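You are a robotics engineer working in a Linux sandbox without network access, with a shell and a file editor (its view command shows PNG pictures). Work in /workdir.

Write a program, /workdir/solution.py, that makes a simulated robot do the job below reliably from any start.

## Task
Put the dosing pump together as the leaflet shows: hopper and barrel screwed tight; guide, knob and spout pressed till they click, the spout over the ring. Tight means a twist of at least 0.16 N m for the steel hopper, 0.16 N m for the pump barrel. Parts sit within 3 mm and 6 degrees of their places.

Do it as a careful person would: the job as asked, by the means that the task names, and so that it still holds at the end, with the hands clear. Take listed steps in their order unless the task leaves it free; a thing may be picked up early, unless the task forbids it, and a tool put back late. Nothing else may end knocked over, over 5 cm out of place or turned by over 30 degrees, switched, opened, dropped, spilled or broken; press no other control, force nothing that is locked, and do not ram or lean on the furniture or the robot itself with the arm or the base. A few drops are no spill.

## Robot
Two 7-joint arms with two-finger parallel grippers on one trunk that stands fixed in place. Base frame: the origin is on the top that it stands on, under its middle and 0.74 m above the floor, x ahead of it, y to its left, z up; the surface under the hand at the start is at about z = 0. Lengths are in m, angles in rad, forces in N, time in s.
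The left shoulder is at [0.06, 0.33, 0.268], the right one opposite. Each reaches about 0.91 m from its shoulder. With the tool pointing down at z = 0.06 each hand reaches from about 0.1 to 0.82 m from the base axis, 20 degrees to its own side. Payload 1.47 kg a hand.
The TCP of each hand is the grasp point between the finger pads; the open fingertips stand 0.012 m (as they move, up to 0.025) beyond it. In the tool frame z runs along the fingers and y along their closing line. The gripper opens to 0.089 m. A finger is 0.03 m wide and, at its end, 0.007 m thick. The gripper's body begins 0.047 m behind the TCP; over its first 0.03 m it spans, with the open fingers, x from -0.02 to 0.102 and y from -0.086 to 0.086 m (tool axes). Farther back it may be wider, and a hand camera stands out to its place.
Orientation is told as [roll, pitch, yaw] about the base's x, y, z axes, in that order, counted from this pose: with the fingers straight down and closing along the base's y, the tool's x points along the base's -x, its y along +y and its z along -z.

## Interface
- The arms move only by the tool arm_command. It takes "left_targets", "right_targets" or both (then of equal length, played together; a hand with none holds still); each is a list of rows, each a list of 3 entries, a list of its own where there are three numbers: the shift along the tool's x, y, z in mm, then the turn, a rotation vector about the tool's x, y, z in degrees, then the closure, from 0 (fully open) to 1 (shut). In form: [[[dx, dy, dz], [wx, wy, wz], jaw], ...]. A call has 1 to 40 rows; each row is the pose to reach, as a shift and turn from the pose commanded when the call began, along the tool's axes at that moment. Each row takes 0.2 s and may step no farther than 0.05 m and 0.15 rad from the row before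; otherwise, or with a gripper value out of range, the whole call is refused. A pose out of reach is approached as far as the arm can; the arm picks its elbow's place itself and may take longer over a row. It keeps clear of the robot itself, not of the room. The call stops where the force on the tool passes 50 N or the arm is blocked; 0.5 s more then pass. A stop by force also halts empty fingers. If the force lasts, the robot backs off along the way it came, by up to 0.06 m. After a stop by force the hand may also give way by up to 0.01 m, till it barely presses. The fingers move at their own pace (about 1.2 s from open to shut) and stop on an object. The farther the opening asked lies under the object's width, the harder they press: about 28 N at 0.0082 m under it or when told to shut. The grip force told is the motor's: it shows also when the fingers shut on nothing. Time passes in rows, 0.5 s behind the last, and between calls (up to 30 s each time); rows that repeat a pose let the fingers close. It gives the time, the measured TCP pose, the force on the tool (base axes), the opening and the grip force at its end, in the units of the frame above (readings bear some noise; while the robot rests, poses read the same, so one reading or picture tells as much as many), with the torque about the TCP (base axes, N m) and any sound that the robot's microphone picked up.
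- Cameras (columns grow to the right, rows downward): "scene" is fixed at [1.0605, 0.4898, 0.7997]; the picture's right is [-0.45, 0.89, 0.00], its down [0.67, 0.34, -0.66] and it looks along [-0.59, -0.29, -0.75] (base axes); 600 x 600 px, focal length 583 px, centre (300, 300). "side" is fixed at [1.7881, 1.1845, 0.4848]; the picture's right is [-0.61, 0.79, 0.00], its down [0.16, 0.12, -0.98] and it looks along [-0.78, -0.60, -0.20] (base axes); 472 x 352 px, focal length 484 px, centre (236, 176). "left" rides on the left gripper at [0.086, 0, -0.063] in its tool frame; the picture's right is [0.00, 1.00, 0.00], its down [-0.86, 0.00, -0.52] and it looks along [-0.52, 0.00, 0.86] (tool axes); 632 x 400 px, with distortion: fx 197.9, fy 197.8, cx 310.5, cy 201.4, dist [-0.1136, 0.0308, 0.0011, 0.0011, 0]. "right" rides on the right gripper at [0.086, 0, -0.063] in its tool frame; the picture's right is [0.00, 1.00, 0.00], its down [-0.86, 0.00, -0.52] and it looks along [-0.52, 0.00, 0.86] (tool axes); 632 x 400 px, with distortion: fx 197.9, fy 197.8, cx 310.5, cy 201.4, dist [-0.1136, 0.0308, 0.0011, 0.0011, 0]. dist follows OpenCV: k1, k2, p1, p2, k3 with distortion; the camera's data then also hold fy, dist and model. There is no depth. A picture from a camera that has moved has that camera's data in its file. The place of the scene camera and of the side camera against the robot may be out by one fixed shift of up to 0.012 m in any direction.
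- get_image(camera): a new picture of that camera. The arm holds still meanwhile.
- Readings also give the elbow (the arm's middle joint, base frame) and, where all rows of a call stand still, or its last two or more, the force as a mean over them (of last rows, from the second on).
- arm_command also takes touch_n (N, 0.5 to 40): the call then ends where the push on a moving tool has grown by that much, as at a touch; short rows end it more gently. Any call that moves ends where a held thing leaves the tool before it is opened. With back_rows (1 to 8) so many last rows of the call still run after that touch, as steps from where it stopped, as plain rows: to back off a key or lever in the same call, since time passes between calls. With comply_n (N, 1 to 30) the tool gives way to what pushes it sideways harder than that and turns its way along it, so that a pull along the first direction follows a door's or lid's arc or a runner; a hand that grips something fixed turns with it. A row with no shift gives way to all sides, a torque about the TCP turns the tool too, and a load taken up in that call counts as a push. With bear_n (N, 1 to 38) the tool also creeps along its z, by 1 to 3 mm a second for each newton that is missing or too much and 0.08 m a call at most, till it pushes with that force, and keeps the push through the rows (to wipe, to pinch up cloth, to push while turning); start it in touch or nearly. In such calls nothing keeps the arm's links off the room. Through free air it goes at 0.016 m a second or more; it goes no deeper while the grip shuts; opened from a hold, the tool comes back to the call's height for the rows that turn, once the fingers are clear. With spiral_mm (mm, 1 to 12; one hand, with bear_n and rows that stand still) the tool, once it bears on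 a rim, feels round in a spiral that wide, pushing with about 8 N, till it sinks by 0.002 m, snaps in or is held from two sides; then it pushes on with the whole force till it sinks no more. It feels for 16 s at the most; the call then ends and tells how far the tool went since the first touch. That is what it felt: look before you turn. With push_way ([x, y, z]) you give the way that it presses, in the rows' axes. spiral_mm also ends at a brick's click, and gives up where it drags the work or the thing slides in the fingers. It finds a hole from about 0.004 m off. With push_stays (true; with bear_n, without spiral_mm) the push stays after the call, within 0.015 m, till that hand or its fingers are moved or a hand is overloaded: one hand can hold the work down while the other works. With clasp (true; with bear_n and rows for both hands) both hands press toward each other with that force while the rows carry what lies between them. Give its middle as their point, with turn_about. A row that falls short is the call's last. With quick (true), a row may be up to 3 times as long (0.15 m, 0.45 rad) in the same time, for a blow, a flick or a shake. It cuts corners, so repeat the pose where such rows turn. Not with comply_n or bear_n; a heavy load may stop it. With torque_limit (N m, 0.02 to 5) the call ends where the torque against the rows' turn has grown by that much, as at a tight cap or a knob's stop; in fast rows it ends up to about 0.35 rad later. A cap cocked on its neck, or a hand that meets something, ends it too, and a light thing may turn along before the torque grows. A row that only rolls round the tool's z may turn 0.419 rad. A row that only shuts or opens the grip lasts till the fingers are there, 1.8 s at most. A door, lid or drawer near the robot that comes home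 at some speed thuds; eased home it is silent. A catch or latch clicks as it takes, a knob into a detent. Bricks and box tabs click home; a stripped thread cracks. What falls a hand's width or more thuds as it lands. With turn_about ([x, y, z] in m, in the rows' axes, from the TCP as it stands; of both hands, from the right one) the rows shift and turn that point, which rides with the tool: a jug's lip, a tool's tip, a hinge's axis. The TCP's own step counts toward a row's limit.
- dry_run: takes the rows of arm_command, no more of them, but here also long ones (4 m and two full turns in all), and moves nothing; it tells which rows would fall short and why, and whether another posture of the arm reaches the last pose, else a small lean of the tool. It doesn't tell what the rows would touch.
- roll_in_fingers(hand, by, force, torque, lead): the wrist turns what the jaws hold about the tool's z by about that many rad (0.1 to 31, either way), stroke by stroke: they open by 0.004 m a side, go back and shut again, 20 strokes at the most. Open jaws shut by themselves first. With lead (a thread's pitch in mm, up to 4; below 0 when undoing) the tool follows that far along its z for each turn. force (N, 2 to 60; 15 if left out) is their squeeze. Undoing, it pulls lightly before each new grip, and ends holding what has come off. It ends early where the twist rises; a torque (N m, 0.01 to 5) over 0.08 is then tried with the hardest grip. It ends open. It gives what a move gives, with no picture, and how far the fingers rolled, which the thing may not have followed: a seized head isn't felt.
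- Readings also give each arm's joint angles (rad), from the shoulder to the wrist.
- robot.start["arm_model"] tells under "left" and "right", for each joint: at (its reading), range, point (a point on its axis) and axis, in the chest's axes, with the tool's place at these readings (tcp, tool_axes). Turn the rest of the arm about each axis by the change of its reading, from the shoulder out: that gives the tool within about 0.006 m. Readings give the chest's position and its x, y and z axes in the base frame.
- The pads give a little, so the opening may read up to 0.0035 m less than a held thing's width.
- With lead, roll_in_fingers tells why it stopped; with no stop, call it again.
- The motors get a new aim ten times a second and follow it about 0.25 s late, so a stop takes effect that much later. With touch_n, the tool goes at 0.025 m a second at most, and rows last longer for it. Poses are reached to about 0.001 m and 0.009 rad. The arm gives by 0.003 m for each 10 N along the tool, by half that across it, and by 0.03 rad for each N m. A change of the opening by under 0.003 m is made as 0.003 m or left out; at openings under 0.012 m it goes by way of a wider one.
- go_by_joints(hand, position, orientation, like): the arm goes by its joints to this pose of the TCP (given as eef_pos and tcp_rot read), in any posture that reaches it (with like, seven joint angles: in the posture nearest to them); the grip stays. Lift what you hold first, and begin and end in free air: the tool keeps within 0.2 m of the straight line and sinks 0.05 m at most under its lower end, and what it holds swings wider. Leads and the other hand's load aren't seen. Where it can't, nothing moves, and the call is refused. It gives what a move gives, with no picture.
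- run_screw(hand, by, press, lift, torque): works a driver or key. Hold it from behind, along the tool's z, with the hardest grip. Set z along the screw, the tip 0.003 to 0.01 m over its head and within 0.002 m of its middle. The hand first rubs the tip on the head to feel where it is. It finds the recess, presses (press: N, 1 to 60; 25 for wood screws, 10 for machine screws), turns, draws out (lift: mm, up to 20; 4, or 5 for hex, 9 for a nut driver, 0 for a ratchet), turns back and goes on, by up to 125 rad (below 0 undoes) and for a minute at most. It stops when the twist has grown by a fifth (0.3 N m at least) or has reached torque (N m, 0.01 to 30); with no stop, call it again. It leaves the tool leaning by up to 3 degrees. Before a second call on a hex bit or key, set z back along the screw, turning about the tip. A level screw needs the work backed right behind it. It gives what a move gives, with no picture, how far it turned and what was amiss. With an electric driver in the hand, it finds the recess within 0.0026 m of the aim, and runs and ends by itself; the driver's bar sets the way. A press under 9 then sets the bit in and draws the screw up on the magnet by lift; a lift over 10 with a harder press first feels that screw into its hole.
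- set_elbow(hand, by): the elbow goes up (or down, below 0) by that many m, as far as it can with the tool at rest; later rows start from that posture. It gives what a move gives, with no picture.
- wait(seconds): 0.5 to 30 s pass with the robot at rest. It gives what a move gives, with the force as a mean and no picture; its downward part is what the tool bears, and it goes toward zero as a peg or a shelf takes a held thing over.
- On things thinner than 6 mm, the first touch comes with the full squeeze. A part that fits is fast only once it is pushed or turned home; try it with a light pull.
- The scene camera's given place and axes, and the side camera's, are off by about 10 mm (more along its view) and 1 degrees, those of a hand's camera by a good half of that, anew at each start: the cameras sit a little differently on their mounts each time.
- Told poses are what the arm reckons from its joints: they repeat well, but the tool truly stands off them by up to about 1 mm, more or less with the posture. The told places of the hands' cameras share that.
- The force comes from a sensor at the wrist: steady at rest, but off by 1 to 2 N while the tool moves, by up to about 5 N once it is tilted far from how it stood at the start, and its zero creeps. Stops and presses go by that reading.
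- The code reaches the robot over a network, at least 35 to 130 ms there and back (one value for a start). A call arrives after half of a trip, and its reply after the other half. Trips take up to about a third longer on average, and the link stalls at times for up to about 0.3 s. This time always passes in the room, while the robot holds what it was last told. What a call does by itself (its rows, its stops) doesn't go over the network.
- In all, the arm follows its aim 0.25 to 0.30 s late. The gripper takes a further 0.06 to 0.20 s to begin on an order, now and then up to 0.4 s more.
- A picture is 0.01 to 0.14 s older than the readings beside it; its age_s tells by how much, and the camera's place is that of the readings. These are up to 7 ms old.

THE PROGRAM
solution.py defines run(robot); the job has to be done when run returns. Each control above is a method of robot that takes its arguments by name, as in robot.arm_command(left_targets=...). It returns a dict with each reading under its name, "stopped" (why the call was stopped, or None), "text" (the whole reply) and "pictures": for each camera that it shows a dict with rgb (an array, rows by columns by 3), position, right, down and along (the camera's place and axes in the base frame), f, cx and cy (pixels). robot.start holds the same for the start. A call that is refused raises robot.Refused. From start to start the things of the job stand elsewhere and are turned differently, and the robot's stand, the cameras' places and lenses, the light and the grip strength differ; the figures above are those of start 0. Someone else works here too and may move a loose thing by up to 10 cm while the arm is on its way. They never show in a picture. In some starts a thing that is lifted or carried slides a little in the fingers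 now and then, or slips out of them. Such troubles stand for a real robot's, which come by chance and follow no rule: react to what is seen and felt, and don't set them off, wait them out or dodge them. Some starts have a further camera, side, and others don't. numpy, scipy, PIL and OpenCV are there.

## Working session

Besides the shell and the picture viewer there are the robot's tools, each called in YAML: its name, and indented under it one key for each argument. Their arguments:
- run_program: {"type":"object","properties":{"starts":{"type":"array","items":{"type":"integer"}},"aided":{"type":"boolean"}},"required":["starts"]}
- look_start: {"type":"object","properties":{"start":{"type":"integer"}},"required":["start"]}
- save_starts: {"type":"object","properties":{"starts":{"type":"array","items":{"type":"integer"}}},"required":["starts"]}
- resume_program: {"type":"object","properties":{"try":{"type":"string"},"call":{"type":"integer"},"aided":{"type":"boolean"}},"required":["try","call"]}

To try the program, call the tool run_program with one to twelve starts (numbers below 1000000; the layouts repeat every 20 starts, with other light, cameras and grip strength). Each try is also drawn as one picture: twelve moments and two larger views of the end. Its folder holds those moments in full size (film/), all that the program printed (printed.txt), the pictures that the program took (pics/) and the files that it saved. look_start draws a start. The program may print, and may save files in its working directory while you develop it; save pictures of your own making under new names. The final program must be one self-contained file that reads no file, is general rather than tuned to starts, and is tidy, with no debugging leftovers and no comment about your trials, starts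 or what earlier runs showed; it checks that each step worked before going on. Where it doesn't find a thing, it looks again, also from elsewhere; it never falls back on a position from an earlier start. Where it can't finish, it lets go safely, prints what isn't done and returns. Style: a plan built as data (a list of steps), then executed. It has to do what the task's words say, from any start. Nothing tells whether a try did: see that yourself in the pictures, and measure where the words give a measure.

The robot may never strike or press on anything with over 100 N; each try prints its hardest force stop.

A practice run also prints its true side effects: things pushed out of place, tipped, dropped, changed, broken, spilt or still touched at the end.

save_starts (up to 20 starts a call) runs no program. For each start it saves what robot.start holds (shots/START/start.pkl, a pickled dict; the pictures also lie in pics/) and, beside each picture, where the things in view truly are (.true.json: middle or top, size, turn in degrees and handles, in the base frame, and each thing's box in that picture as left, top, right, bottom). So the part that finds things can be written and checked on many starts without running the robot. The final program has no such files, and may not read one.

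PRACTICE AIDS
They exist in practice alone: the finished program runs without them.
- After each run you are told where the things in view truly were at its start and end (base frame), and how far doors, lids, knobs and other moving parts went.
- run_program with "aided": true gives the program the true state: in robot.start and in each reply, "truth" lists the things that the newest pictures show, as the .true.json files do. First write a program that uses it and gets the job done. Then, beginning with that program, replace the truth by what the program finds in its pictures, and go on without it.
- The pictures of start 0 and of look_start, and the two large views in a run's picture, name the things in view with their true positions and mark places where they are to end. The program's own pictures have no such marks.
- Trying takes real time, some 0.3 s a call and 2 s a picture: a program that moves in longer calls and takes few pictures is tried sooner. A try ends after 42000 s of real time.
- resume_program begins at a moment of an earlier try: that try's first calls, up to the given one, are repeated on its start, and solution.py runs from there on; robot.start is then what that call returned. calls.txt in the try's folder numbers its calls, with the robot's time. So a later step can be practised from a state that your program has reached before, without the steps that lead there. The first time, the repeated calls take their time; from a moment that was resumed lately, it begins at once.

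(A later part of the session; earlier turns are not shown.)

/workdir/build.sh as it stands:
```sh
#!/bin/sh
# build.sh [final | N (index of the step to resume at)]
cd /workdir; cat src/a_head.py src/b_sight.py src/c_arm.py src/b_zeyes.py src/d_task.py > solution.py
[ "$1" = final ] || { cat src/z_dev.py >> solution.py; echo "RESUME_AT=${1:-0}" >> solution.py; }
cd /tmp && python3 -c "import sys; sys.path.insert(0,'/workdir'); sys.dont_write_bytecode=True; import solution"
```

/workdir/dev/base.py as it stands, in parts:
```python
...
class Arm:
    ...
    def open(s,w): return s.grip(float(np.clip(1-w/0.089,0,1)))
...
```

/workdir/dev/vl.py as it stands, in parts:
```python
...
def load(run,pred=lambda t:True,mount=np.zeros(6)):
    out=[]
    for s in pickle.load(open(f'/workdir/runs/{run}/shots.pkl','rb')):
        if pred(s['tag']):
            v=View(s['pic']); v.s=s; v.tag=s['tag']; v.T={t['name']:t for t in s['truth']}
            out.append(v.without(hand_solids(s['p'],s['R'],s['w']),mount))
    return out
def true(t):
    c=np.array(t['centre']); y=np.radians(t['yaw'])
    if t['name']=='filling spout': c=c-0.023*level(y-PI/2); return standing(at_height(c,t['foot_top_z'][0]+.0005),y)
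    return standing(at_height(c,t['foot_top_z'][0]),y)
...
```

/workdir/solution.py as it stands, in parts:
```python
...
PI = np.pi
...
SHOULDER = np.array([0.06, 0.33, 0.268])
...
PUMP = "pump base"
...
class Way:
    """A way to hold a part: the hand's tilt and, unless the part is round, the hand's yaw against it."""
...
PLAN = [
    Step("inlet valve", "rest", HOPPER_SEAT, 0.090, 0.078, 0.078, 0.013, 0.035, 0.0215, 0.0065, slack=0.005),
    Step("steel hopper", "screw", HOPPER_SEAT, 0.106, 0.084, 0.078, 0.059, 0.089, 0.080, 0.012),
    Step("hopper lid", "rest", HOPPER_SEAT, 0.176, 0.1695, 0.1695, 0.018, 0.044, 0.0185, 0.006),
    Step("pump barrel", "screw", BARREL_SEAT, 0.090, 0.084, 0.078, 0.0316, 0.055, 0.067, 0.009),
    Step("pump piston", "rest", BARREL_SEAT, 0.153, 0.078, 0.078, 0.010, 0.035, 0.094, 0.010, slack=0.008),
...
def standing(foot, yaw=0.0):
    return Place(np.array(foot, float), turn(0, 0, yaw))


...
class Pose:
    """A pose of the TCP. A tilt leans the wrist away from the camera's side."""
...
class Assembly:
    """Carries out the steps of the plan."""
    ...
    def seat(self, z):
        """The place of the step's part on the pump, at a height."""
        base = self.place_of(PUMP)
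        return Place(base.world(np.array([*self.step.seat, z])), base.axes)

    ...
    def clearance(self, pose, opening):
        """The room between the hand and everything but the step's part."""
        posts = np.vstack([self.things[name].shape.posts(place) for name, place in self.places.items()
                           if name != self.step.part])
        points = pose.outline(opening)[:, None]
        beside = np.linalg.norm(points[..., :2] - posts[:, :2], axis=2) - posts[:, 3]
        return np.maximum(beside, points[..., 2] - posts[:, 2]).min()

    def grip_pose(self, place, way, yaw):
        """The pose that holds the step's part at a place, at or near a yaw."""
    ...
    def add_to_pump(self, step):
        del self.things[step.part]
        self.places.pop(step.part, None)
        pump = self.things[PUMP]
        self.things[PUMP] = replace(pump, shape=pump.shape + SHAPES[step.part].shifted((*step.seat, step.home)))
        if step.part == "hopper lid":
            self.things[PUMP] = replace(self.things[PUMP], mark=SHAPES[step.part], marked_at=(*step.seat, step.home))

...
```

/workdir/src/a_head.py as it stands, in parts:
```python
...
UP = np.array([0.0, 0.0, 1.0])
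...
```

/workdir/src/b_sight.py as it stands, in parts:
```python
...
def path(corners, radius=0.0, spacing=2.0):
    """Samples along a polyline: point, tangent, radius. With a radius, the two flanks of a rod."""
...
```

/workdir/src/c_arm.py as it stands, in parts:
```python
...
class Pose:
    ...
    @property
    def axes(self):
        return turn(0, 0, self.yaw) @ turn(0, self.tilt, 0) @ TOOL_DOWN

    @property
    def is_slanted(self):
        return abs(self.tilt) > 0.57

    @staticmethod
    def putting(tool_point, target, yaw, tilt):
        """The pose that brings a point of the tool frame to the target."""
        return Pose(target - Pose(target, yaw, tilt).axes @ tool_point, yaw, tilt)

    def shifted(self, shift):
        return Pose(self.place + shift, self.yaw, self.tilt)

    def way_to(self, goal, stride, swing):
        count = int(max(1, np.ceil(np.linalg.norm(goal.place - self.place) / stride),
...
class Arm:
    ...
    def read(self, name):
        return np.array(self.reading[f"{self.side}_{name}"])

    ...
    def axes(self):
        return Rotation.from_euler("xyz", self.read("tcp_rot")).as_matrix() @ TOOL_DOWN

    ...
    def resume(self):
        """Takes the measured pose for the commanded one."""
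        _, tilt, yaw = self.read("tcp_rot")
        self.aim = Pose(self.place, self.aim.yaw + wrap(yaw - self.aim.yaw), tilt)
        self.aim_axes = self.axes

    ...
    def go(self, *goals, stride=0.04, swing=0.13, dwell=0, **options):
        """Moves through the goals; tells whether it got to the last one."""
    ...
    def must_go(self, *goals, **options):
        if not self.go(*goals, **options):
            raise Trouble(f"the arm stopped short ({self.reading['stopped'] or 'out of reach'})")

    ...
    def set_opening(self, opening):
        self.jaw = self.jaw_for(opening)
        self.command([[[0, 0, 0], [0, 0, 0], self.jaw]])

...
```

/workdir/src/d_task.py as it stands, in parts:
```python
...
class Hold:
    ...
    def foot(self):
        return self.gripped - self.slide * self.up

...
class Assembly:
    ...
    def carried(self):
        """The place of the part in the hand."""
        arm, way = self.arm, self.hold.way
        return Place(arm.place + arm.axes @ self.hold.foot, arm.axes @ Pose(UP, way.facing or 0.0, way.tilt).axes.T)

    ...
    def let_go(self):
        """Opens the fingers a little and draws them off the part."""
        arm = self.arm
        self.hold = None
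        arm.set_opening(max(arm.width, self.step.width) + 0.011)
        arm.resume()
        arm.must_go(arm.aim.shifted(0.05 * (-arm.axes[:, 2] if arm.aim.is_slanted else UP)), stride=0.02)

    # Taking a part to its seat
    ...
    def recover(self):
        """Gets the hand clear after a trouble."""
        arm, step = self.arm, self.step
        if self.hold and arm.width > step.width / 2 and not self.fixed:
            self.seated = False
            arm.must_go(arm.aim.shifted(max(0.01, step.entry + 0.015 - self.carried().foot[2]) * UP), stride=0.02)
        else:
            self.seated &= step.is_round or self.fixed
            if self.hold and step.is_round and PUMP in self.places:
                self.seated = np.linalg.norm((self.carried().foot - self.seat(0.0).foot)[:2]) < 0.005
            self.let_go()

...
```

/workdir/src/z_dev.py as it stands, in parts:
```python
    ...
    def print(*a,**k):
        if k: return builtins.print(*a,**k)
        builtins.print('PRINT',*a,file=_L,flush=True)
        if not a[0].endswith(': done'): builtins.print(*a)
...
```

```bash
cd /workdir; cat src/b_sight.py; ls runs | tail -20; nproc
```

```text
# Shapes: the lines along which a picture of a thing shows edges. Their measures are in mm.

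def unit(vectors):
    return vectors / np.linalg.norm(vectors, axis=-1, keepdims=True)


def path(corners, radius=0.0, spacing=2.0):
    """Samples along a polyline: point, tangent, radius. With a radius, the two flanks of a rod."""
    corners = np.array(corners, float)
    run = np.append(0, np.cumsum(np.linalg.norm(np.diff(corners, axis=0), axis=1)))
    count = int(np.ceil(run[-1] / spacing))
    at = (np.arange(count) + 0.5) * run[-1] / count
    points = np.stack([np.interp(at, run, column) for column in corners.T], axis=1)
    tangents = unit(np.diff(corners, axis=0))[np.searchsorted(run, at) - 1]
    return np.vstack([np.c_[points, tangents, np.full(count, flank)] for flank in {-radius, radius}])


def circle(radius, z, x=0.0, y=0.0):
    count = int(np.clip(2 * PI * radius / 1.5, 24, 72))
    angles = np.arange(count) * 2 * PI / count
    cos, sin, zero = np.cos(angles), np.sin(angles), np.zeros(count)
    return np.c_[x + radius * cos, y + radius * sin, zero + z, -sin, cos, zero, zero]


def wall(radius, low, high, x=0.0, y=0.0):
    return path([(x, y, low), (x, y, high)], radius)


def drum(radius, low, high, x=0.0, y=0.0):
    return [circle(radius, low, x, y), wall(radius, low, high, x, y), circle(radius, high, x, y)]


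def oblong(left, right, front, back, z, corner=1.0):
    sides = [[(left + corner, y, z), (right - corner, y, z)] for y in (front, back)]
    sides += [[(x, front + corner, z), (x, back - corner, z)] for x in (left, right)]
    return [path(side, spacing=3.0) for side in sides]


@dataclass
class Shape:
    lines: list              # of samples
    drums: list              # the solid, as upright cylinders (radius, low, high, x, y) ...
    boxes: tuple = ()        # ... and boxes (left, right, front, back, high)
    glass: tuple = ()        # cylinders that hide nothing
    paint: str = ""          # the colour that it shows ...
    painted: tuple = (0, 0)  # ... on a circle (radius, z)

    def __post_init__(self):
        samples = np.vstack(self.lines)
        self.points, self.tangents, self.radii = samples[:, :3] / 1000, samples[:, 3:6], samples[:, 6:] / 1000
        self.spots = circle(*self.painted)[::4, :3] / 1000
        self.drums, self.glass = ([(*cylinder, 0, 0)[:5] for cylinder in kind] for kind in (self.drums, self.glass))

    @property
    def top(self):
        return max(cylinder[2] for cylinder in self.drums + self.glass) / 1000

    def shifted(self, shift):
        x, y, z = 1000 * np.array(shift)
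        drums, glass = ([np.add(cylinder, (0, z, z, x, y)) for cylinder in kind] for kind in (self.drums, self.glass))
        boxes = tuple(np.add(box, (x, x, y, y, z)) for box in self.boxes)
        return Shape([line + [x, y, z, 0, 0, 0, 0] for line in self.lines], drums, boxes, glass)

    def beside(self, other):
        """The shape with another one in the way."""
        return replace(self, drums=self.drums + other.drums, boxes=self.boxes + other.boxes, glass=self.glass + other.glass)

    def __add__(self, other):
        return replace(self.beside(other), lines=self.lines + other.lines)

    def holds(self, points):
        x, y, z = np.moveaxis(1000 * points, -1, 0)
        inside = np.zeros(x.shape, bool)
        for radius, low, high, at_x, at_y in self.drums:
            inside |= (np.hypot(x - at_x, y - at_y) < radius - 0.2) & (z > low) & (z < high - 0.2)
        for left, right, front, back, high in self.boxes:
            inside |= (x > left + 0.2) & (x < right - 0.2) & (y > front + 0.2) & (y < back - 0.2) & (z < high - 0.2)
        return inside

    def solids(self, place):
        """The corners of its cylinders."""
        return [place.world(np.vstack([circle(radius, z, x, y)[:, :3] for z in (low, high)]) / 1000)
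                for radius, low, high, x, y in self.drums + self.glass]

    def posts(self, place):
        """The upright cylinders that enclose it: top x, y, z and radius."""
        tops = [(x, y, high, radius) for radius, _, high, x, y in self.drums + self.glass]
        tops += [(x, (front + back) / 2, high, (back - front) / 2 + 4) for left, right, front, back, high in self.boxes
                 for x in np.linspace(left + 22, right - 22, 5)]
        tops = np.array(tops) / 1000
        return np.c_[place.world(tops[:, :3]), tops[:, 3]]

    def outline(self, eye):
        """The edge points that are seen from a place in the shape's frame, and their tangents."""
        across = eye - self.points
        across -= self.tangents * np.sum(across * self.tangents, axis=1, keepdims=True)
        ratio = np.clip(self.radii / np.linalg.norm(across, axis=1, keepdims=True), -1, 1)
        across = unit(across)
        points = self.points + self.radii * (ratio * across + np.sqrt(1 - ratio ** 2) * np.cross(self.tangents, across))
        probes = points[:, None] + unit(eye - points)[:, None] * PROBES[:, None]
        seen = ~self.holds(probes).any(axis=1)
        return points[seen], self.tangents[seen]


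PROBES = np.append(np.geomspace(0.001, 0.025, 12), np.arange(0.032, 0.18, 0.009))
BASE = Shape(
    [*oblong(-99.2, 99.2, -54.2, 54.2, 7, 9), *oblong(-88, 88, -4, 44, 77.8), circle(5, 77.8, 66, 20),
     circle(14, 78.8, -62, 20), circle(14.1, 90, -62, 20), circle(10.2, 89.6, -62, 20),
     circle(16.6, 78.8, 8, 20), circle(16.6, 90, 8, 20), circle(13.3, 89.6, 8, 20)],
    [(14, 78, 89.6, -62, 20), (16.5, 78, 89.6, 8, 20)], boxes=((-88, 88, -4, 44, 77.8),))
BOSS = Shape([circle(16.6, 78.8), circle(16.6, 90), circle(13.3, 89.6)], [(16.5, 78, 89.6)], paint="pale", painted=(21, 78))
COLLAR = Shape([*drum(9.2, 15.2, 34.3), wall(3.1, 35, 47)], [(9.2, 15.2, 34.3)], paint="pale", painted=(15, 14.5))
SHAPES = {
    "inlet valve": Shape([*drum(9, 1.5, 4.7), wall(6.5, 10, 27), circle(6.7, 27.4)],
                         [(9, 0, 4.7), (6.5, 4.7, 27.4)], paint="pale", painted=(3, 28)),
    "steel hopper": Shape([circle(29.6, 98), circle(26.9, 97.8), wall(29.3, 51, 98)],
                          [(29.3, 51, 97.8), (20, 0, 51)], paint="dark", painted=(15, 98)),
    "hopper lid": Shape([circle(30.2, 9.8), wall(9.1, 12, 26), circle(6.9, 28), circle(9.1, 26.5)],
                        [(30, 0, 9.8), (9, 9.8, 26.5)], paint="blue", painted=(22, 10)),
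    "pump barrel": Shape([circle(22.3, 18.5), circle(12.5, 18.5), wall(15.9, 20, 75), circle(16, 75), circle(12.5, 75)],
                         [(22, 0, 18.5)], glass=[(16, 18.5, 75)], paint="pale", painted=(19, 18)),
    "pump piston": Shape([circle(12, 12.6), wall(4.8, 13, 103), circle(5, 103.3)],
                         [(12, 0, 12.6), (4.8, 12.6, 103.3)], paint="pale", painted=(10, 12)),
    "rod guide": Shape([*drum(19.5, 0.2, 14.9), circle(5.1, 14.9)], [(19.5, 0, 14.9)], paint="blue", painted=(13, 15)),
    "piston knob": Shape([*drum(14.7, 11, 20.8), circle(12, 24.2), circle(10.5, 0.4)],
                         [(10, 0, 11), (14.7, 11, 20.8), (12, 20.8, 24.2)], paint="dark", painted=(13, 22.5)),
    "filling spout": Shape([path([(0, -8, 50.7), (0, -44, 50.7), (0, -49.7, 48.5), (0, -52, 43), (0, -52, 21)], 3.1),
                            *drum(9.2, 15.2, 34.3)], [(9.2, 15.2, 34.3)],
                           glass=[(4, 21 if y < -50 else 46, 54, 0, y) for y in range(0, -53, -13)]),
}
# The parts as they stand in their trays, two of them in a holder.
LOOSE_SHAPES = {
    **SHAPES,
    "pump piston": SHAPES["pump piston"] + Shape([circle(17.3, 7.7)], [(17, 0, 7.7)]),
    "filling spout": SHAPES["filling spout"] + Shape(oblong(-22, 22, -18.4, 18.4, 14.5), [], glass=[(28, -20, 14.5)]),
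}


# Pictures

def ramp(values, low, high):
    return np.clip((values - low) / (high - low), 0, 1)


class View:
    """A picture of the hand camera, prepared for finding edges and colours in it."""

    def __init__(self, picture):
        self.rgb = picture["rgb"]
        self.place = np.array(picture["position"], float)
        self.axes = np.array([picture["right"], picture["down"], picture["along"]], float).T
        self.lens = np.array([[picture["f"], 0, picture["cx"]], [0, picture["fy"], picture["cy"]], [0, 0, 1]])
        self.distortion = np.array(picture["dist"], float)
        self.clear = np.pad(np.ones(np.subtract(self.rgb.shape[:2], 8), np.uint8), 4)

        fine = cv2.resize(self.rgb.astype(np.float32) / 255, None, fx=2, fy=2, interpolation=cv2.INTER_CUBIC)
        fine = cv2.GaussianBlur(fine, (0, 0), 1.0)
        slope = cv2.Sobel(fine, -1, 1, 0, scale=0.25) + 1j * cv2.Sobel(fine, -1, 0, 1, scale=0.25)
        light = cv2.GaussianBlur(fine.mean(axis=2), (0, 0), 6) + 0.15
        edges = (slope ** 2).mean(axis=2) / light ** 2  # doubled angles: dark to bright counts like bright to dark
        self.edges = np.dstack([edges.real, edges.imag]).astype(np.float32)
        rough = cv2.resize(self.edges / (np.abs(edges) + 0.05 ** 2)[..., None], None, fx=0.5, fy=0.5, interpolation=cv2.INTER_AREA)
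        self.rough = cv2.GaussianBlur(rough, (0, 0), 0.7).view(np.complex64)[..., 0]

        red, green, blue = np.moveaxis(cv2.GaussianBlur(self.rgb.astype(np.float32), (0, 0), 1.0) + 10, -1, 0)
        grey = ramp((np.maximum(green, blue) - red) / np.maximum(red, 70), 0.35, 0.17)
        self.paints = {"blue": ramp(blue / green, 1.15, 1.4), "pale": grey * ramp(green, 50, 80),
                       "dark": grey * ramp(green, 160, 100)}

    def camera(self, mount):
        """The camera's place and axes, given how it sits off its told place: a shift and a turn."""
        return self.place + self.axes @ mount[:3], self.axes @ turn(*mount[3:])

    def pixels(self, points, mount):
        """Where points show, as column + 1j * row."""
        place, axes = self.camera(mount)
        local = (points - place) @ axes
        flat = (local[..., 0] + 1j * local[..., 1]) / np.maximum(local[..., 2], 1e-4)
        k1, k2, p1, p2, _ = self.distortion
        square = flat.real ** 2 + flat.imag ** 2
        flat = flat * (1 + square * (k1 + k2 * square) + 2 * (p2 * flat.real + p1 * flat.imag)) + (p2 + 1j * p1) * square
        return flat.real * self.lens[0, 0] + self.lens[0, 2] + 1j * (flat.imag * self.lens[1, 1] + self.lens[1, 2])

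    def cells(self, pixels):
        rows, columns = self.clear.shape
        return np.clip(pixels.imag + 0.5, 0, rows - 1).astype(int), np.clip(pixels.real + 0.5, 0, columns - 1).astype(int)

    def without(self, solids, mount):
        """The view less what is hidden by convex solids, each given by its corners."""
        view = copy(self)
        view.clear = self.clear.copy()
        for corners in solids:
            pixels = self.pixels(corners, mount)
            hull = cv2.convexHull(np.clip(np.c_[pixels.real, pixels.imag], -3000, 3000).round().astype(np.int32))
            cv2.fillConvexPoly(view.clear, hull, 0)
            cv2.polylines(view.clear, [hull], True, 0, 3)
        return view

    def outline(self, shape, place, mount):
        """A shape's visible edge points in its own frame, their pixels and the normals there."""
        points, tangents = shape.outline(place.local(self.camera(mount)[0]))
        pixels = self.pixels(place.world(points), mount)
        ahead = self.pixels(place.world(points + 1e-4 * tangents), mount) - pixels
        return points, pixels, 1j * ahead / np.maximum(np.abs(ahead), 1e-9)

    def nearest_edges(self, pixels, normals, reach):
        """How far along each normal the likeliest edge lies, and how clear it is."""
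        steps = np.arange(-np.ceil(2 * reach) - 1, np.ceil(2 * reach) + 2) / 2
        at = (2 * (pixels[:, None] + normals[:, None] * steps) + 0.5 + 0.5j).astype(np.complex64)
        edges = cv2.remap(self.edges, at.real.copy(), at.imag.copy(), cv2.INTER_LINEAR).view(np.complex64)[..., 0]
        strength = np.sqrt(np.maximum((edges * normals[:, None].conj() ** 2).real, 0))
        before, here, after = strength[:, :-2], strength[:, 1:-1], strength[:, 2:]
        peaks = (here > before) & (here >= after)
        best = np.arange(len(pixels)), np.argmax(peaks * here * np.exp(-2 * (steps[1:-1] / reach) ** 2), axis=1)
        between = (after - before)[best] / np.maximum(2 * here - before - after, 1e-6)[best]
        clearness = peaks[best] * here[best] ** 2 / (here[best] ** 2 + 0.04 ** 2)
        return steps[1:-1][best[1]] + np.clip(between, -1, 1) / 4, clearness


def adjust(sightings, spread, reaches=(4, 3, 2.5, 2, 1.5, 1.5, 1.5)):
    """Fits parameters, zero at first and about as large as spread, so that outlines fall on edges.

    sightings(parameters) lists (view, shape, place, mount). Gives the parameters and the share of the
    outlines that lies on edges."""
    spread = np.array(spread)
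    x = np.zeros(len(spread))
    for reach in reaches:
        nudged = [sightings(spread * (x + 0.01 * step)) for step in np.eye(len(x))]
        slopes, offsets, clearness = [np.zeros((0, len(x)))], [[]], [[]]
        for index, (view, shape, place, mount) in enumerate(sightings(spread * x)):
            points, pixels, normals = view.outline(shape, place, mount)
            seen = view.clear[view.cells(pixels)] > 0
            if seen.sum() > 5:
                points, pixels, normals = points[seen], pixels[seen], normals[seen]
                moved = np.array([view.pixels(other[index][2].world(points), other[index][3]) for other in nudged])
                slopes.append(100 * ((moved - pixels) * normals.conj()).real.T)
                for found, values in zip((offsets, clearness), view.nearest_edges(pixels, normals, reach)):
                    found.append(values)
        slopes, offsets, clearness = (np.concatenate(values) for values in (slopes, offsets, clearness))
        step = np.zeros(len(x))
        for _ in range(4):
            weights = clearness / (1 + ((offsets - slopes @ step) / (0.4 * reach)) ** 2)
            information = slopes.T @ (slopes * weights[:, None]) + np.eye(len(x))
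            step = np.linalg.solve(information, slopes.T @ (weights * offsets) - x)
        x += step
    share = np.sum(clearness * np.exp(-0.5 * (offsets / 0.7) ** 2)) / (len(offsets) + 10)
    return spread * x, share


def colouring(shape, place, views, mount):
    """How well a shape shows its colour at a place, from 0 to 1."""
    if not shape.paint:
        return 1.0
    spots = [(view, view.cells(view.pixels(place.world(shape.spots), mount))) for view in views]
    shown = sum(np.sum(view.paints[shape.paint][cells] * view.clear[cells]) for view, cells in spots)
    return ramp((shown + 1) / (sum(view.clear[cells].sum() for view, cells in spots) + 1), 0.0, 0.5)


def likeness(shape, place, shifts, views, mount):
    """For each shift of a place: how much the pictures look like the shape standing there, from 0 to 1."""
    edges, colours, counts = np.zeros((3, len(shifts)))
    for view in views:
        if np.linalg.norm(view.place - place.foot) > SIGHT:
            continue
        points, _, normals = view.outline(shape, place, mount)
        sparse = slice(None, None, max(1, len(points) // 60))
        cells = view.cells(view.pixels(place.world(points[sparse]) + shifts[:, None], mount))
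        seen = view.clear[cells].mean(axis=1)
        weight = ramp(seen, 0.4, 0.8) / np.linalg.norm(view.place - place.foot)
        along = np.maximum((view.rough[cells] * normals[sparse].conj() ** 2).real, 0)
        edges += weight * (along * view.clear[cells]).mean(axis=1) / np.maximum(seen, 0.01)
        cells = view.cells(view.pixels(place.world(shape.spots) + shifts[:, None], mount))
        colours += weight * (view.paints[shape.paint][cells].mean(axis=1) if shape.paint else 1)
        counts += weight
    return edges * colours / (counts + 0.5) ** 2


def search(shape, area, z, views, mount, count=3):
    """The likeliest places of a round shape within an area (least x, y, greatest x, y)."""
    tile = np.stack(np.meshgrid(*[np.arange(-0.0225, 0.023, 0.003)] * 2, [0.0]), axis=-1).reshape(-1, 3)
    places = [standing([x + 0.024, y + 0.024, z])
              for x in np.arange(area[0], area[2], 0.048) for y in np.arange(area[1], area[3], 0.048)]
    scores = np.concatenate([likeness(shape, place, tile, views, mount) for place in places])
    feet = np.concatenate([place.foot + tile for place in places])
    found = []
    for _ in range(count):
        found.append(standing(feet[scores.argmax()]))
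        scores[np.linalg.norm(feet - found[-1].foot, axis=1) < 0.012] = 0
    return found


def mount_from_features(views):
    """How the camera sits on the hand, from features of the room that two pictures share."""
    sift = cv2.SIFT_create(contrastThreshold=0.015)
    rays, looks = [], []
    for view in views:
        mask = cv2.erode(view.clear, np.ones((15, 15), np.uint8))
        points, look = sift.detectAndCompute(cv2.cvtColor(view.rgb, cv2.COLOR_RGB2GRAY), mask)
        pixels = np.array([point.pt for point in points]).reshape(-1, 1, 2) - 0.25
        flat = cv2.undistortPointsIter(pixels, view.lens, view.distortion, None, None, (3, 50, 1e-9))[:, 0]
        rays.append(np.c_[flat, np.ones(len(flat))])
        looks.append(look)
    pairs = [(i, j, rays[i][first.queryIdx], rays[j][first.trainIdx])
             for i in range(len(views)) for j in range(i) if np.linalg.norm(views[i].place - views[j].place) > 0.03
             for first, second in cv2.BFMatcher().knnMatch(looks[i], looks[j], k=2)
             if first.distance < 0.7 * second.distance]
    one, other, one_ray, other_ray = map(np.array, zip(*pairs))

    def misses(mount):
        places, axes = map(np.array, zip(*(view.camera(mount) for view in views)))
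        a, b = np.einsum("nij,nj->ni", axes[one], one_ray), np.einsum("nij,nj->ni", axes[other], other_ray)
        between = places[one] - places[other]
        scale = np.hypot(np.linalg.norm(np.cross(a, between), axis=1), np.linalg.norm(np.cross(b, between), axis=1))
        return views[0].lens[0, 0] * np.sum(np.cross(a, b) * between, axis=1) / scale

    mount = np.zeros(6)
    for limit in (12, 5, 2, 1):
        good = np.abs(misses(mount)) < limit
        mount = least_squares(lambda m: np.append(misses(m)[good], 0.1 * m / MOUNT_SPREAD), mount, loss="cauchy",
                              f_scale=limit / 3, x_scale=MOUNT_SPREAD).x
    return mount


015_start6
015_start7
016_start1
016_start10
016_start11
016_start12
016_start13
016_start14
016_start15
016_start16
016_start17
016_start18
016_start19
016_start6
017_start0
017_start6
018_start6
019_start6
020_start6
021_start6
2
```

```bash
cd /workdir; cat runs/021*/log.txt | cut -c1-220 | tail -50
```

```text
#1 attempt filling spout
#1 survey 
     FIND [245.2, 254.9, 24.5] y-170.7 share 0.59
     FIND [561.0, 223.2, 0.0] y-102.3 share 0.55
  mount [-4.3, 1.6, -16.1, -5.9, 14.6, -0.8]
     follow 9 [244.5, 255.1, 24.5] y-171.6 share 0.62
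     follow 9 [561.5, 223.2, 0.0] y-102.4 share 0.64
    grip Way(tilt=-0.58, facing=-1.5707963267948966) swivel -0.98
     follow 1 [244.9, 254.9, 24.5] y-171.8 share 0.70
    spot filling spout pic 10 moved 0.6 TRUE [241.0, 278.0] y-172.0 t1 z[24.0, 80.0]
     follow 1 [244.9, 255.1, 24.5] y-172.2 share 0.64
     follow 2 [244.9, 254.9, 24.5] y-172.1 share 0.68
    spot filling spout pic 11 moved 0.5 TRUE [241.0, 278.0] y-172.0 t1 z[24.0, 80.0]
#26 grip 
   #32 t580 touch_=6 p [246.5, 241.3, 87.8] rot [0.0, -0.58, 1.71] F [1.3, -1.8, 0.6] Tz 0.07 w29.9   
#34 carry 
     follow 1 [561.6, 223.0, 0.0] y-102.4 share 0.60
    spot pump base pic 12 moved 0.2 TRUE [561.0, 224.0] y-102.0 t0 z[0.0, 90.0]
     follow 1 [561.5, 224.0, 0.0] y-102.8 share 0.51
     follow 2 [561.6, 223.5, 0.0] y-102.5 share 0.54
    spot pump base pic 13 moved 0.6 TRUE [561.0, 224.0] y-102.0 t0 z[0.0, 90.0]
#41 lower 
   #42 t596 touch_=3 p [580.7, 151.8, 128.1] rot [0.0, -0.58, 2.92] F [1.2, 1.0, 2.9] Tz 0.10 w6.4 foot [566.7, 154.9, 64.6] w 1 (left hand): the force on the too 
    DOWN filling spout [566.7, 154.9, 64.6] seat [566.9, 154.7, 65.0] TRUE [544.0, 160.0] y-103.0 t1 z[64.0, 120.0]
     follow 1 [562.7, 223.0, 0.0] y-102.2 share 0.48
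    spot pump base pic 14 moved 1.5 TRUE [561.0, 224.0] y-102.0 t0 z[0.0, 90.0]
#43 press 
   #44 t599 bear_n=10 comply=2 p [581.1, 151.7, 127.9] rot [0.0, -0.58, 2.92] F [0.1, 1.4, 9.3] Tz 0.10 w6.4 foot [567.0, 154.8, 64.4]  
   #45 t601 bear_n=18 comply=2 p [581.2, 151.6, 127.7] rot [0.0, -0.58, 2.92] F [0.4, 1.2, 17.5] Tz 0.09 w6.4 foot [567.3, 154.6, 64.2]  
   #46 t602 bear_n=25 comply=2 p [581.7, 151.6, 122.8] rot [0.0, -0.58, 2.92] F [-0.2, 1.4, 20.2] Tz 0.08 w6.4 foot [567.4, 154.6, 59.4]  ['heard: snap']
   #47 t604 touch_=2 p [581.6, 151.6, 122.8] rot [0.0, -0.58, 2.92] F [5.5, -0.6, 0.6] Tz 0.06 w6.4 foot [567.5, 154.7, 59.3] w 2 (left hand): the force on the too 
   #49 t606  p [594.5, 149.5, 145.5] rot [0.0, -0.58, 2.92] F [1.4, 0.7, 1.2] Tz 0.07 w17.9   ['left hand out of reach, approached as far as the arm can: row 2 (row 2: the arm is stretched; short by 0.006 m']
PRINT filling spout: the arm stopped short (out of reach)
#49 recover 
   #51 t608  p [594.3, 149.5, 146.9] rot [-0.0, -0.58, 2.92] F [1.3, 0.7, 1.3] Tz 0.07 w28.8   ['left hand out of reach, approached as far as the arm can: row 1 (row 1: the arm is stretched; short by 0.015 m']
PRINT Not done: filling spout (the arm stopped short (out of reach))
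#51 withdraw 
end calls 52 t 609.8 cpu 42
```

```bash
cd /workdir; python3 - <<'E'
import re
p='src/d_task.py'; s=open(p).read()
s=s.replace('''        arm.set_opening(max(arm.width, self.step.width) + 0.011)
        arm.resume()
        arm.must_go(arm.aim.shifted(0.05 * (-arm.axes[:, 2] if arm.aim.is_slanted else UP)), stride=0.02)
''','''        if arm.is_gripping:
            arm.set_opening(max(arm.width, self.step.width) + 0.011)
        arm.resume()
        arm.go(arm.aim.shifted(0.05 * UP), stride=0.02)
''')
s=s.replace('''            arm.must_go(arm.aim.shifted(max(0.01, step.entry + 0.015 - self.carried().foot[2]) * UP), stride=0.02)''','''            arm.go(arm.aim.shifted(max(0.01, step.entry + 0.015 - self.carried().foot[2]) * UP), stride=0.02)''')
open(p,'w').write(s)
p='src/c_arm.py'; s=open(p).read()
s=s.replace('''    @staticmethod
    def jaw_for''','''    @property
    def is_gripping(self):
        return self.jaw == 1

    @staticmethod
    def jaw_for''')
open(p,'w').write(s)
E
./build.sh 7
```

```text
(no output)
```

resume_program:
  try: "017_start6"
  call: 315
  aided: true

```text
start 6: the program ran to its end; ended at 590 s after 40 calls; force stops 0; side effects: none; picture: runs/022_start6/film.png
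truly, at the start (base frame, m): dosing pump base middle [0.561, 0.224, 0.045], turned -102.0 degrees; inlet valve middle [0.694, 0.313, 0.018], turned -179.0 degrees; pump piston middle [0.334, 0.162, 0.056], turned -172.0 degrees; hopper lid middle [0.774, 0.3, 0.018], turned -179.0 degrees; steel hopper middle [0.771, 0.195, 0.053], turned -179.0 degrees; pump barrel middle [0.254, 0.151, 0.042], turned -172.0 degrees; rod guide middle [0.326, 0.227, 0.012], turned -172.0 degrees; piston knob middle [0.317, 0.293, 0.016], turned -172.0 degrees; filling spout middle [0.241, 0.278, 0.052], turned -172.0 degrees; dosing pump leaflet middle [0.464, -0.112, 0.133], turned -176.0 degrees; washed pump tray middle [0.286, 0.216, 0.02], turned -172.0 degrees
truly, at the end (base frame, m): dosing pump base middle [0.561, 0.224, 0.045], turned -102.0 degrees; pump piston middle [0.579, 0.211, 0.13], turned 117.0 degrees; hopper lid middle [0.594, 0.279, 0.183], turned 179.0 degrees; steel hopper middle [0.594, 0.28, 0.127], turned -164.0 degrees; pump barrel middle [0.579, 0.212, 0.116], turned 139.0 degrees; rod guide middle [0.579, 0.212, 0.152], turned 129.0 degrees; piston knob middle [0.579, 0.211, 0.186], turned 90.0 degrees; filling spout middle [0.241, 0.279, 0.052], turned -172.0 degrees; washed pump tray middle [0.286, 0.216, 0.02], turned -172.0 degrees
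filling spout: the hand cannot get at its seat
filling spout: the hand cannot get at its seat
filling spout: the hand cannot get at its seat
filling spout: the hand cannot get at its seat
filling spout: the hand cannot get at its seat
Not done: filling spout (the hand cannot get at its seat)
```

```bash
cd /workdir; cat runs/022*/log.txt | cut -c1-330 | tail -50
```

```text
#1 attempt filling spout
#1 survey 
     FIND [245.5, 255.2, 24.5] y-171.7 share 0.56
     FIND [561.2, 223.2, 0.0] y-102.3 share 0.57
  mount [-4.2, 1.6, -16.2, -5.9, 14.1, -0.6]
     follow 9 [244.5, 255.2, 24.5] y-172.4 share 0.61
     follow 9 [561.5, 223.2, 0.0] y-102.4 share 0.63
    grip Way(tilt=-0.58, facing=-1.5707963267948966) swivel -1.00
     follow 1 [244.9, 254.8, 24.5] y-172.0 share 0.72
    spot filling spout pic 10 moved 1.0 TRUE [241.0, 278.0] y-172.0 t1 z[24.0, 80.0]
     follow 1 [244.9, 254.9, 24.5] y-172.4 share 0.69
     follow 2 [244.9, 254.8, 24.5] y-172.2 share 0.71
    spot filling spout pic 11 moved 0.3 TRUE [241.0, 278.0] y-172.0 t1 z[24.0, 80.0]
#26 grip 
   #28 t574 touch_=6 p [246.0, 241.6, 88.3] rot [0.0, -0.58, 1.71] F [1.1, -1.6, 0.0] Tz 0.07 w29.9   
#30 carry 
PRINT filling spout: the hand cannot get at its seat
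#30 recover 
#31 attempt filling spout
#31 carry 
PRINT filling spout: the hand cannot get at its seat
#31 recover 
#32 attempt filling spout
#32 carry 
PRINT filling spout: the hand cannot get at its seat
#32 recover 
#33 attempt filling spout
#33 carry 
PRINT filling spout: the hand cannot get at its seat
#33 recover 
#34 attempt filling spout
#34 carry 
PRINT filling spout: the hand cannot get at its seat
#34 recover 
PRINT Not done: filling spout (the hand cannot get at its seat)
#35 withdraw 
   #37 t587 touch_=4 p [246.6, 241.4, 89.3] rot [0.0, -0.58, 1.71] F [1.3, -1.5, 1.3] Tz 0.08 w6.4 foot [244.8, 254.7, 24.5] w 1 (left hand): the force on the too 
end calls 40 t 590.4 cpu 30
```

```bash
cd /workdir; cat dev/lay.py; cat dev/kin.py | head -60; cat > dev/r1.py <<'E'
import sys; sys.path.insert(0,'/workdir'); sys.dont_write_bytecode=True
import json,glob,numpy as np
for n in range(20):
    T={}
    for f in glob.glob(f'/workdir/shots/{n}/pics/*.true.json'):
        d=json.load(open(f))
        for t in (d['things'] if isinstance(d,dict) else d): T[t['name']]=t
    if not T: continue
    print(n,*[(k[:6],np.round(T[k]['centre'][:2],3).tolist(),T[k]['yaw']) for k in ('dosing pump base','filling spout','washed pump tray','steel hopper','hopper lid') if k in T])
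E
python3 dev/r1.py
```

```text
import json,glob,numpy as np
def layout(n):
    T={}
    for f in glob.glob(f'/workdir/shots/{n}/**/*.true.json',recursive=True):
        t=json.load(open(f)); t=t['things'] if isinstance(t,dict) else t
        for x in t: T[x['name']]=x
    return T
if __name__=='__main__':
  for n in range(20):
    if n==9: continue
    T=layout(n); s=T['filling spout']; b=T['dosing pump base']; l=T.get('dosing pump leaflet',{})
    y=np.radians(s['yaw']-90); f=np.array(s['centre'][:2])-.023*np.array([np.cos(y),np.sin(y)])
    by=np.radians(b['yaw']); st=np.array(b['centre'][:2])+np.array([[np.cos(by),-np.sin(by)],[np.sin(by),np.cos(by)]])@[.066,.02]
    print(n,'spout',f.round(3),'head',(s['yaw']-90)%360,'r %.3f'%np.hypot(*(f-[.06,.33])),'base',b['yaw'],'seat',st.round(3),'leaflet',l.get('centre'),l.get('yaw'))
import numpy as np
from scipy.spatial.transform import Rotation as Rot
class Kin:
    def __init__(s,start,hand='left'):
        m=start['arm_model'][hand]; s.at=np.array(m['at']); s.range=np.array(m['range'])
        s.pt=np.array(m['point'])+start['chest position']; s.ax=np.array(m['axis']); s.ax/=np.linalg.norm(s.ax,axis=1)[:,None]
        s.tcp=np.array(m['tcp'])+start['chest position']; s.R=np.array(m['tool_axes']).T
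    def fk(s,q):
        R=np.eye(3); t=np.zeros(3); J=[]
        for a,p,d in zip(s.ax,s.pt,q-s.at):
            J.append((R@a,R@p+t))
            Q=Rot.from_rotvec(a*d).as_matrix(); t=t+R@(p-Q@p); R=R@Q
        p=R@s.tcp+t
        return p,R@s.R,np.array([np.r_[np.cross(a,p-c),a] for a,c in J]).T,J
    def ik(s,p,R,q):
        q=np.array(q,float)
        for _ in range(200):
            P,Q,J,_j=s.fk(q); e=np.r_[p-P,Rot.from_matrix(R@Q.T).as_rotvec()]
            J=J.copy(); J[:,2]=0
            dq=J.T@np.linalg.solve(J@J.T+1e-4*np.eye(6),e); q+=dq/max(1,np.abs(dq).max()/0.2)
            q=np.clip(q,s.range[:,0],s.range[:,1])
            if np.abs(e).max()<1e-5: break
        return q,np.abs(e).max()
0 ('dosing', [0.517, 0.175], 13.0) ('fillin', [0.25, 0.298], 180.0) ('washed', [0.285, 0.23], 180.0) ('steel ', [0.816, 0.207], 174.0) ('hopper', [0.832, 0.311], 174.0)
1 ('dosing', [0.491, 0.206], -104.0) ('fillin', [0.25, 0.298], 180.0) ('washed', [0.285, 0.23], 180.0) ('steel ', [0.766, 0.173], 170.0) ('hopper', [0.789, 0.276], 170.0)
2 ('dosing', [0.506, 0.285], 144.0) ('fillin', [0.25, 0.298], 180.0) ('washed', [0.285, 0.23], 180.0) ('steel ', [0.792, 0.175], -178.0) ('hopper', [0.793, 0.28], -178.0)
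3 ('dosing', [0.539, 0.261], 80.0) ('fillin', [0.25, 0.298], -180.0) ('washed', [0.285, 0.23], 180.0) ('steel ', [0.78, 0.172], 168.0) ('hopper', [0.807, 0.274], 168.0)
4 ('dosing', [0.516, 0.222], 114.0) ('fillin', [0.25, 0.298], 180.0) ('washed', [0.285, 0.23], 180.0) ('steel ', [0.801, 0.191], 175.0) ('hopper', [0.815, 0.295], 175.0)
5 ('dosing', [0.503, 0.235], -111.0) ('fillin', [0.248, 0.281], -177.0) ('washed', [0.286, 0.215], -177.0) ('steel ', [0.815, 0.172], -179.0) ('hopper', [0.818, 0.277], -179.0)
6 ('dosing', [0.561, 0.224], -102.0) ('fillin', [0.241, 0.278], -172.0) ('washed', [0.286, 0.216], -172.0) ('steel ', [0.771, 0.195], -179.0) ('hopper', [0.774, 0.3], -179.0)
7 ('dosing', [0.561, 0.207], 116.0) ('fillin', [0.258, 0.297], 179.0) ('washed', [0.293, 0.228], 179.0) ('steel ', [0.807, 0.191], 174.0) ('hopper', [0.823, 0.295], 174.0)
8 ('dosing', [0.449, 0.204], 4.0) ('fillin', [0.2, 0.298], -180.0) ('washed', [0.235, 0.23], 180.0) ('steel ', [0.725, 0.198], -165.0) ('hopper', [0.704, 0.301], -165.0)
10 ('dosing', [0.515, 0.254], 64.0) ('fillin', [0.248, 0.279], -176.0) ('washed', [0.288, 0.213], -176.0) ('steel ', [0.812, 0.215], 177.0) ('hopper', [0.824, 0.32], 177.0)
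11 ('dosing', [0.549, 0.169], -69.0) ('fillin', [0.244, 0.285], -175.0) ('washed', [0.285, 0.221], -175.0) ('steel ', [0.8, 0.174], -176.0) ('hopper', [0.799, 0.279], -176.0)
12 ('dosing', [0.492, 0.211], -53.0) ('fillin', [0.25, 0.298], -180.0) ('washed', [0.285, 0.23], 180.0) ('steel ', [0.798, 0.205], 180.0) ('hopper', [0.803, 0.31], 180.0)
13 ('dosing', [0.526, 0.22], -22.0) ('fillin', [0.26, 0.293], -177.0) ('washed', [0.299, 0.227], -177.0) ('steel ', [0.828, 0.197], 179.0) ('hopper', [0.835, 0.302], 179.0)
14 ('dosing', [0.517, 0.195], -59.0) ('fillin', [0.244, 0.286], -175.0) ('washed', [0.285, 0.221], -175.0) ('steel ', [0.789, 0.211], -173.0) ('hopper', [0.781, 0.316], -173.0)
15 ('dosing', [0.495, 0.245], 55.0) ('fillin', [0.25, 0.298], -180.0) ('washed', [0.285, 0.23], 180.0) ('steel ', [0.829, 0.188], -173.0) ('hopper', [0.821, 0.293], -173.0)
16 ('dosing', [0.556, 0.172], 86.0) ('fillin', [0.25, 0.298], 180.0) ('washed', [0.285, 0.23], 180.0) ('steel ', [0.806, 0.22], -175.0) ('hopper', [0.803, 0.325], -175.0)
17 ('dosing', [0.528, 0.245], 87.0) ('fillin', [0.25, 0.298], -180.0) ('washed', [0.285, 0.23], 180.0) ('steel ', [0.814, 0.227], -155.0) ('hopper', [0.774, 0.324], -155.0)
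18 ('dosing', [0.48, 0.183], 91.0) ('fillin', [0.25, 0.298], 180.0) ('washed', [0.285, 0.23], 180.0) ('steel ', [0.764, 0.192], -172.0) ('hopper', [0.755, 0.297], -172.0)
19 ('dosing', [0.537, 0.191], 67.0) ('fillin', [0.25, 0.298], 180.0) ('washed', [0.285, 0.23], 180.0) ('steel ', [0.795, 0.198], -168.0) ('hopper', [0.779, 0.302], -168.0)
```

```bash
cd /workdir; cat > dev/r2.py <<'E'
import sys; sys.path.insert(0,'/workdir'); sys.dont_write_bytecode=True
import os; os.chdir('/tmp')
from solution import *
import solution as S
def span(p):
    along=p.axes[:,2]; t=SHOULDER-(p.place-.247*along); d=t@along
    return np.hypot(d,np.linalg.norm(t-d*along)-.076)
print('limit',span(Pose(np.array([.5945,.1495,.1455]),2.92,-.58)),span(Pose(np.array([.5943,.1495,.1469]),2.92,-.58)),'seat',span(Pose(np.array([.5807,.1518,.128]),2.92,-.58)),span(Pose(np.array([.5807,.1518,.188]),2.92,-.58)))
class A: pass
job=Assembly(A())
for st in PLAN[:7]: job.add_to_pump(st)
job.step=PLAN[7]
for b,yaw in (((.561,.224),-102),((.549,.169),-69),((.56,.17),-85),((.58,.17),-85)):
  job.places={PUMP:standing([*b,0],np.radians(yaw))}
  for t in (.45,.5,.54,.58,.63,.7):
    o=[]
    for s in (1,-1):
        p=job.grip_pose(job.seat(.065),Way(s*t,s*PI/2),0)
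        o+=['room %.1f %.1f span %.3f %.3f %.3f'%(1000*job.clearance(p,.018),1000*job.clearance(p.shifted(-.005*UP),.018),span(p),span(p.shifted(.03*UP)),span(p.shifted(.06*UP)))]
    print(b,yaw,t,*o)
E
python3 dev/r2.py
```

```text
limit 0.6475473707419772 0.6476328705883067 seat 0.6307257730490082 0.6437182230222884
(0.561, 0.224) -102 0.45 room 0.5 0.5 span 0.597 0.603 0.611 room 0.5 0.5 span 0.597 0.603 0.611
(0.561, 0.224) -102 0.5 room 1.5 1.5 span 0.610 0.616 0.624 room 1.5 1.5 span 0.610 0.616 0.624
(0.561, 0.224) -102 0.54 room 2.4 2.4 span 0.620 0.626 0.633 room 2.4 2.4 span 0.620 0.626 0.633
(0.561, 0.224) -102 0.58 room 3.4 2.8 span 0.630 0.636 0.643 room 3.4 2.8 span 0.630 0.636 0.643
(0.561, 0.224) -102 0.63 room 4.8 4.8 span 0.642 0.648 0.655 room 4.8 4.8 span 0.642 0.648 0.655
(0.561, 0.224) -102 0.7 room 7.0 7.0 span 0.659 0.664 0.671 room 7.0 7.0 span 0.659 0.664 0.671
(0.549, 0.169) -69 0.45 room 0.5 0.5 span 0.603 0.610 0.617 room 0.5 0.5 span 0.603 0.610 0.617
(0.549, 0.169) -69 0.5 room 1.5 1.5 span 0.614 0.620 0.627 room 1.5 1.5 span 0.614 0.620 0.627
(0.549, 0.169) -69 0.54 room 2.4 2.4 span 0.622 0.627 0.634 room 2.4 2.4 span 0.622 0.627 0.634
(0.549, 0.169) -69 0.58 room 3.4 2.8 span 0.630 0.635 0.642 room 3.4 2.8 span 0.630 0.635 0.642
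(0.549, 0.169) -69 0.63 room 4.8 4.8 span 0.640 0.645 0.651 room 4.8 4.8 span 0.640 0.645 0.651
(0.549, 0.169) -69 0.7 room 7.0 7.0 span 0.653 0.658 0.664 room 7.0 7.0 span 0.653 0.658 0.664
(0.56, 0.17) -85 0.45 room 0.5 0.5 span 0.619 0.625 0.632 room 0.5 0.5 span 0.619 0.625 0.632
(0.56, 0.17) -85 0.5 room 1.5 1.5 span 0.631 0.637 0.644 room 1.5 1.5 span 0.631 0.637 0.644
(0.56, 0.17) -85 0.54 room 2.4 2.4 span 0.640 0.646 0.653 room 2.4 2.4 span 0.640 0.646 0.653
(0.56, 0.17) -85 0.58 room 3.4 2.8 span 0.649 0.655 0.662 room 3.4 2.8 span 0.649 0.655 0.662
(0.56, 0.17) -85 0.63 room 4.8 4.8 span 0.661 0.666 0.672 room 4.8 4.8 span 0.661 0.666 0.672
(0.56, 0.17) -85 0.7 room 7.0 7.0 span 0.676 0.681 0.687 room 7.0 7.0 span 0.676 0.681 0.687
(0.58, 0.17) -85 0.45 room 0.5 0.5 span 0.638 0.644 0.651 room 0.5 0.5 span 0.638 0.644 0.651
(0.58, 0.17) -85 0.5 room 1.5 1.5 span 0.650 0.655 0.662 room 1.5 1.5 span 0.650 0.655 0.662
(0.58, 0.17) -85 0.54 room 2.4 2.4 span 0.659 0.665 0.671 room 2.4 2.4 span 0.659 0.665 0.671
(0.58, 0.17) -85 0.58 room 3.4 2.8 span 0.668 0.674 0.680 room 3.4 2.8 span 0.668 0.674 0.680
(0.58, 0.17) -85 0.63 room 4.8 4.8 span 0.680 0.685 0.691 room 4.8 4.8 span 0.680 0.685 0.691
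(0.58, 0.17) -85 0.7 room 7.0 7.0 span 0.695 0.700 0.706 room 7.0 7.0 span 0.695 0.700 0.706
```

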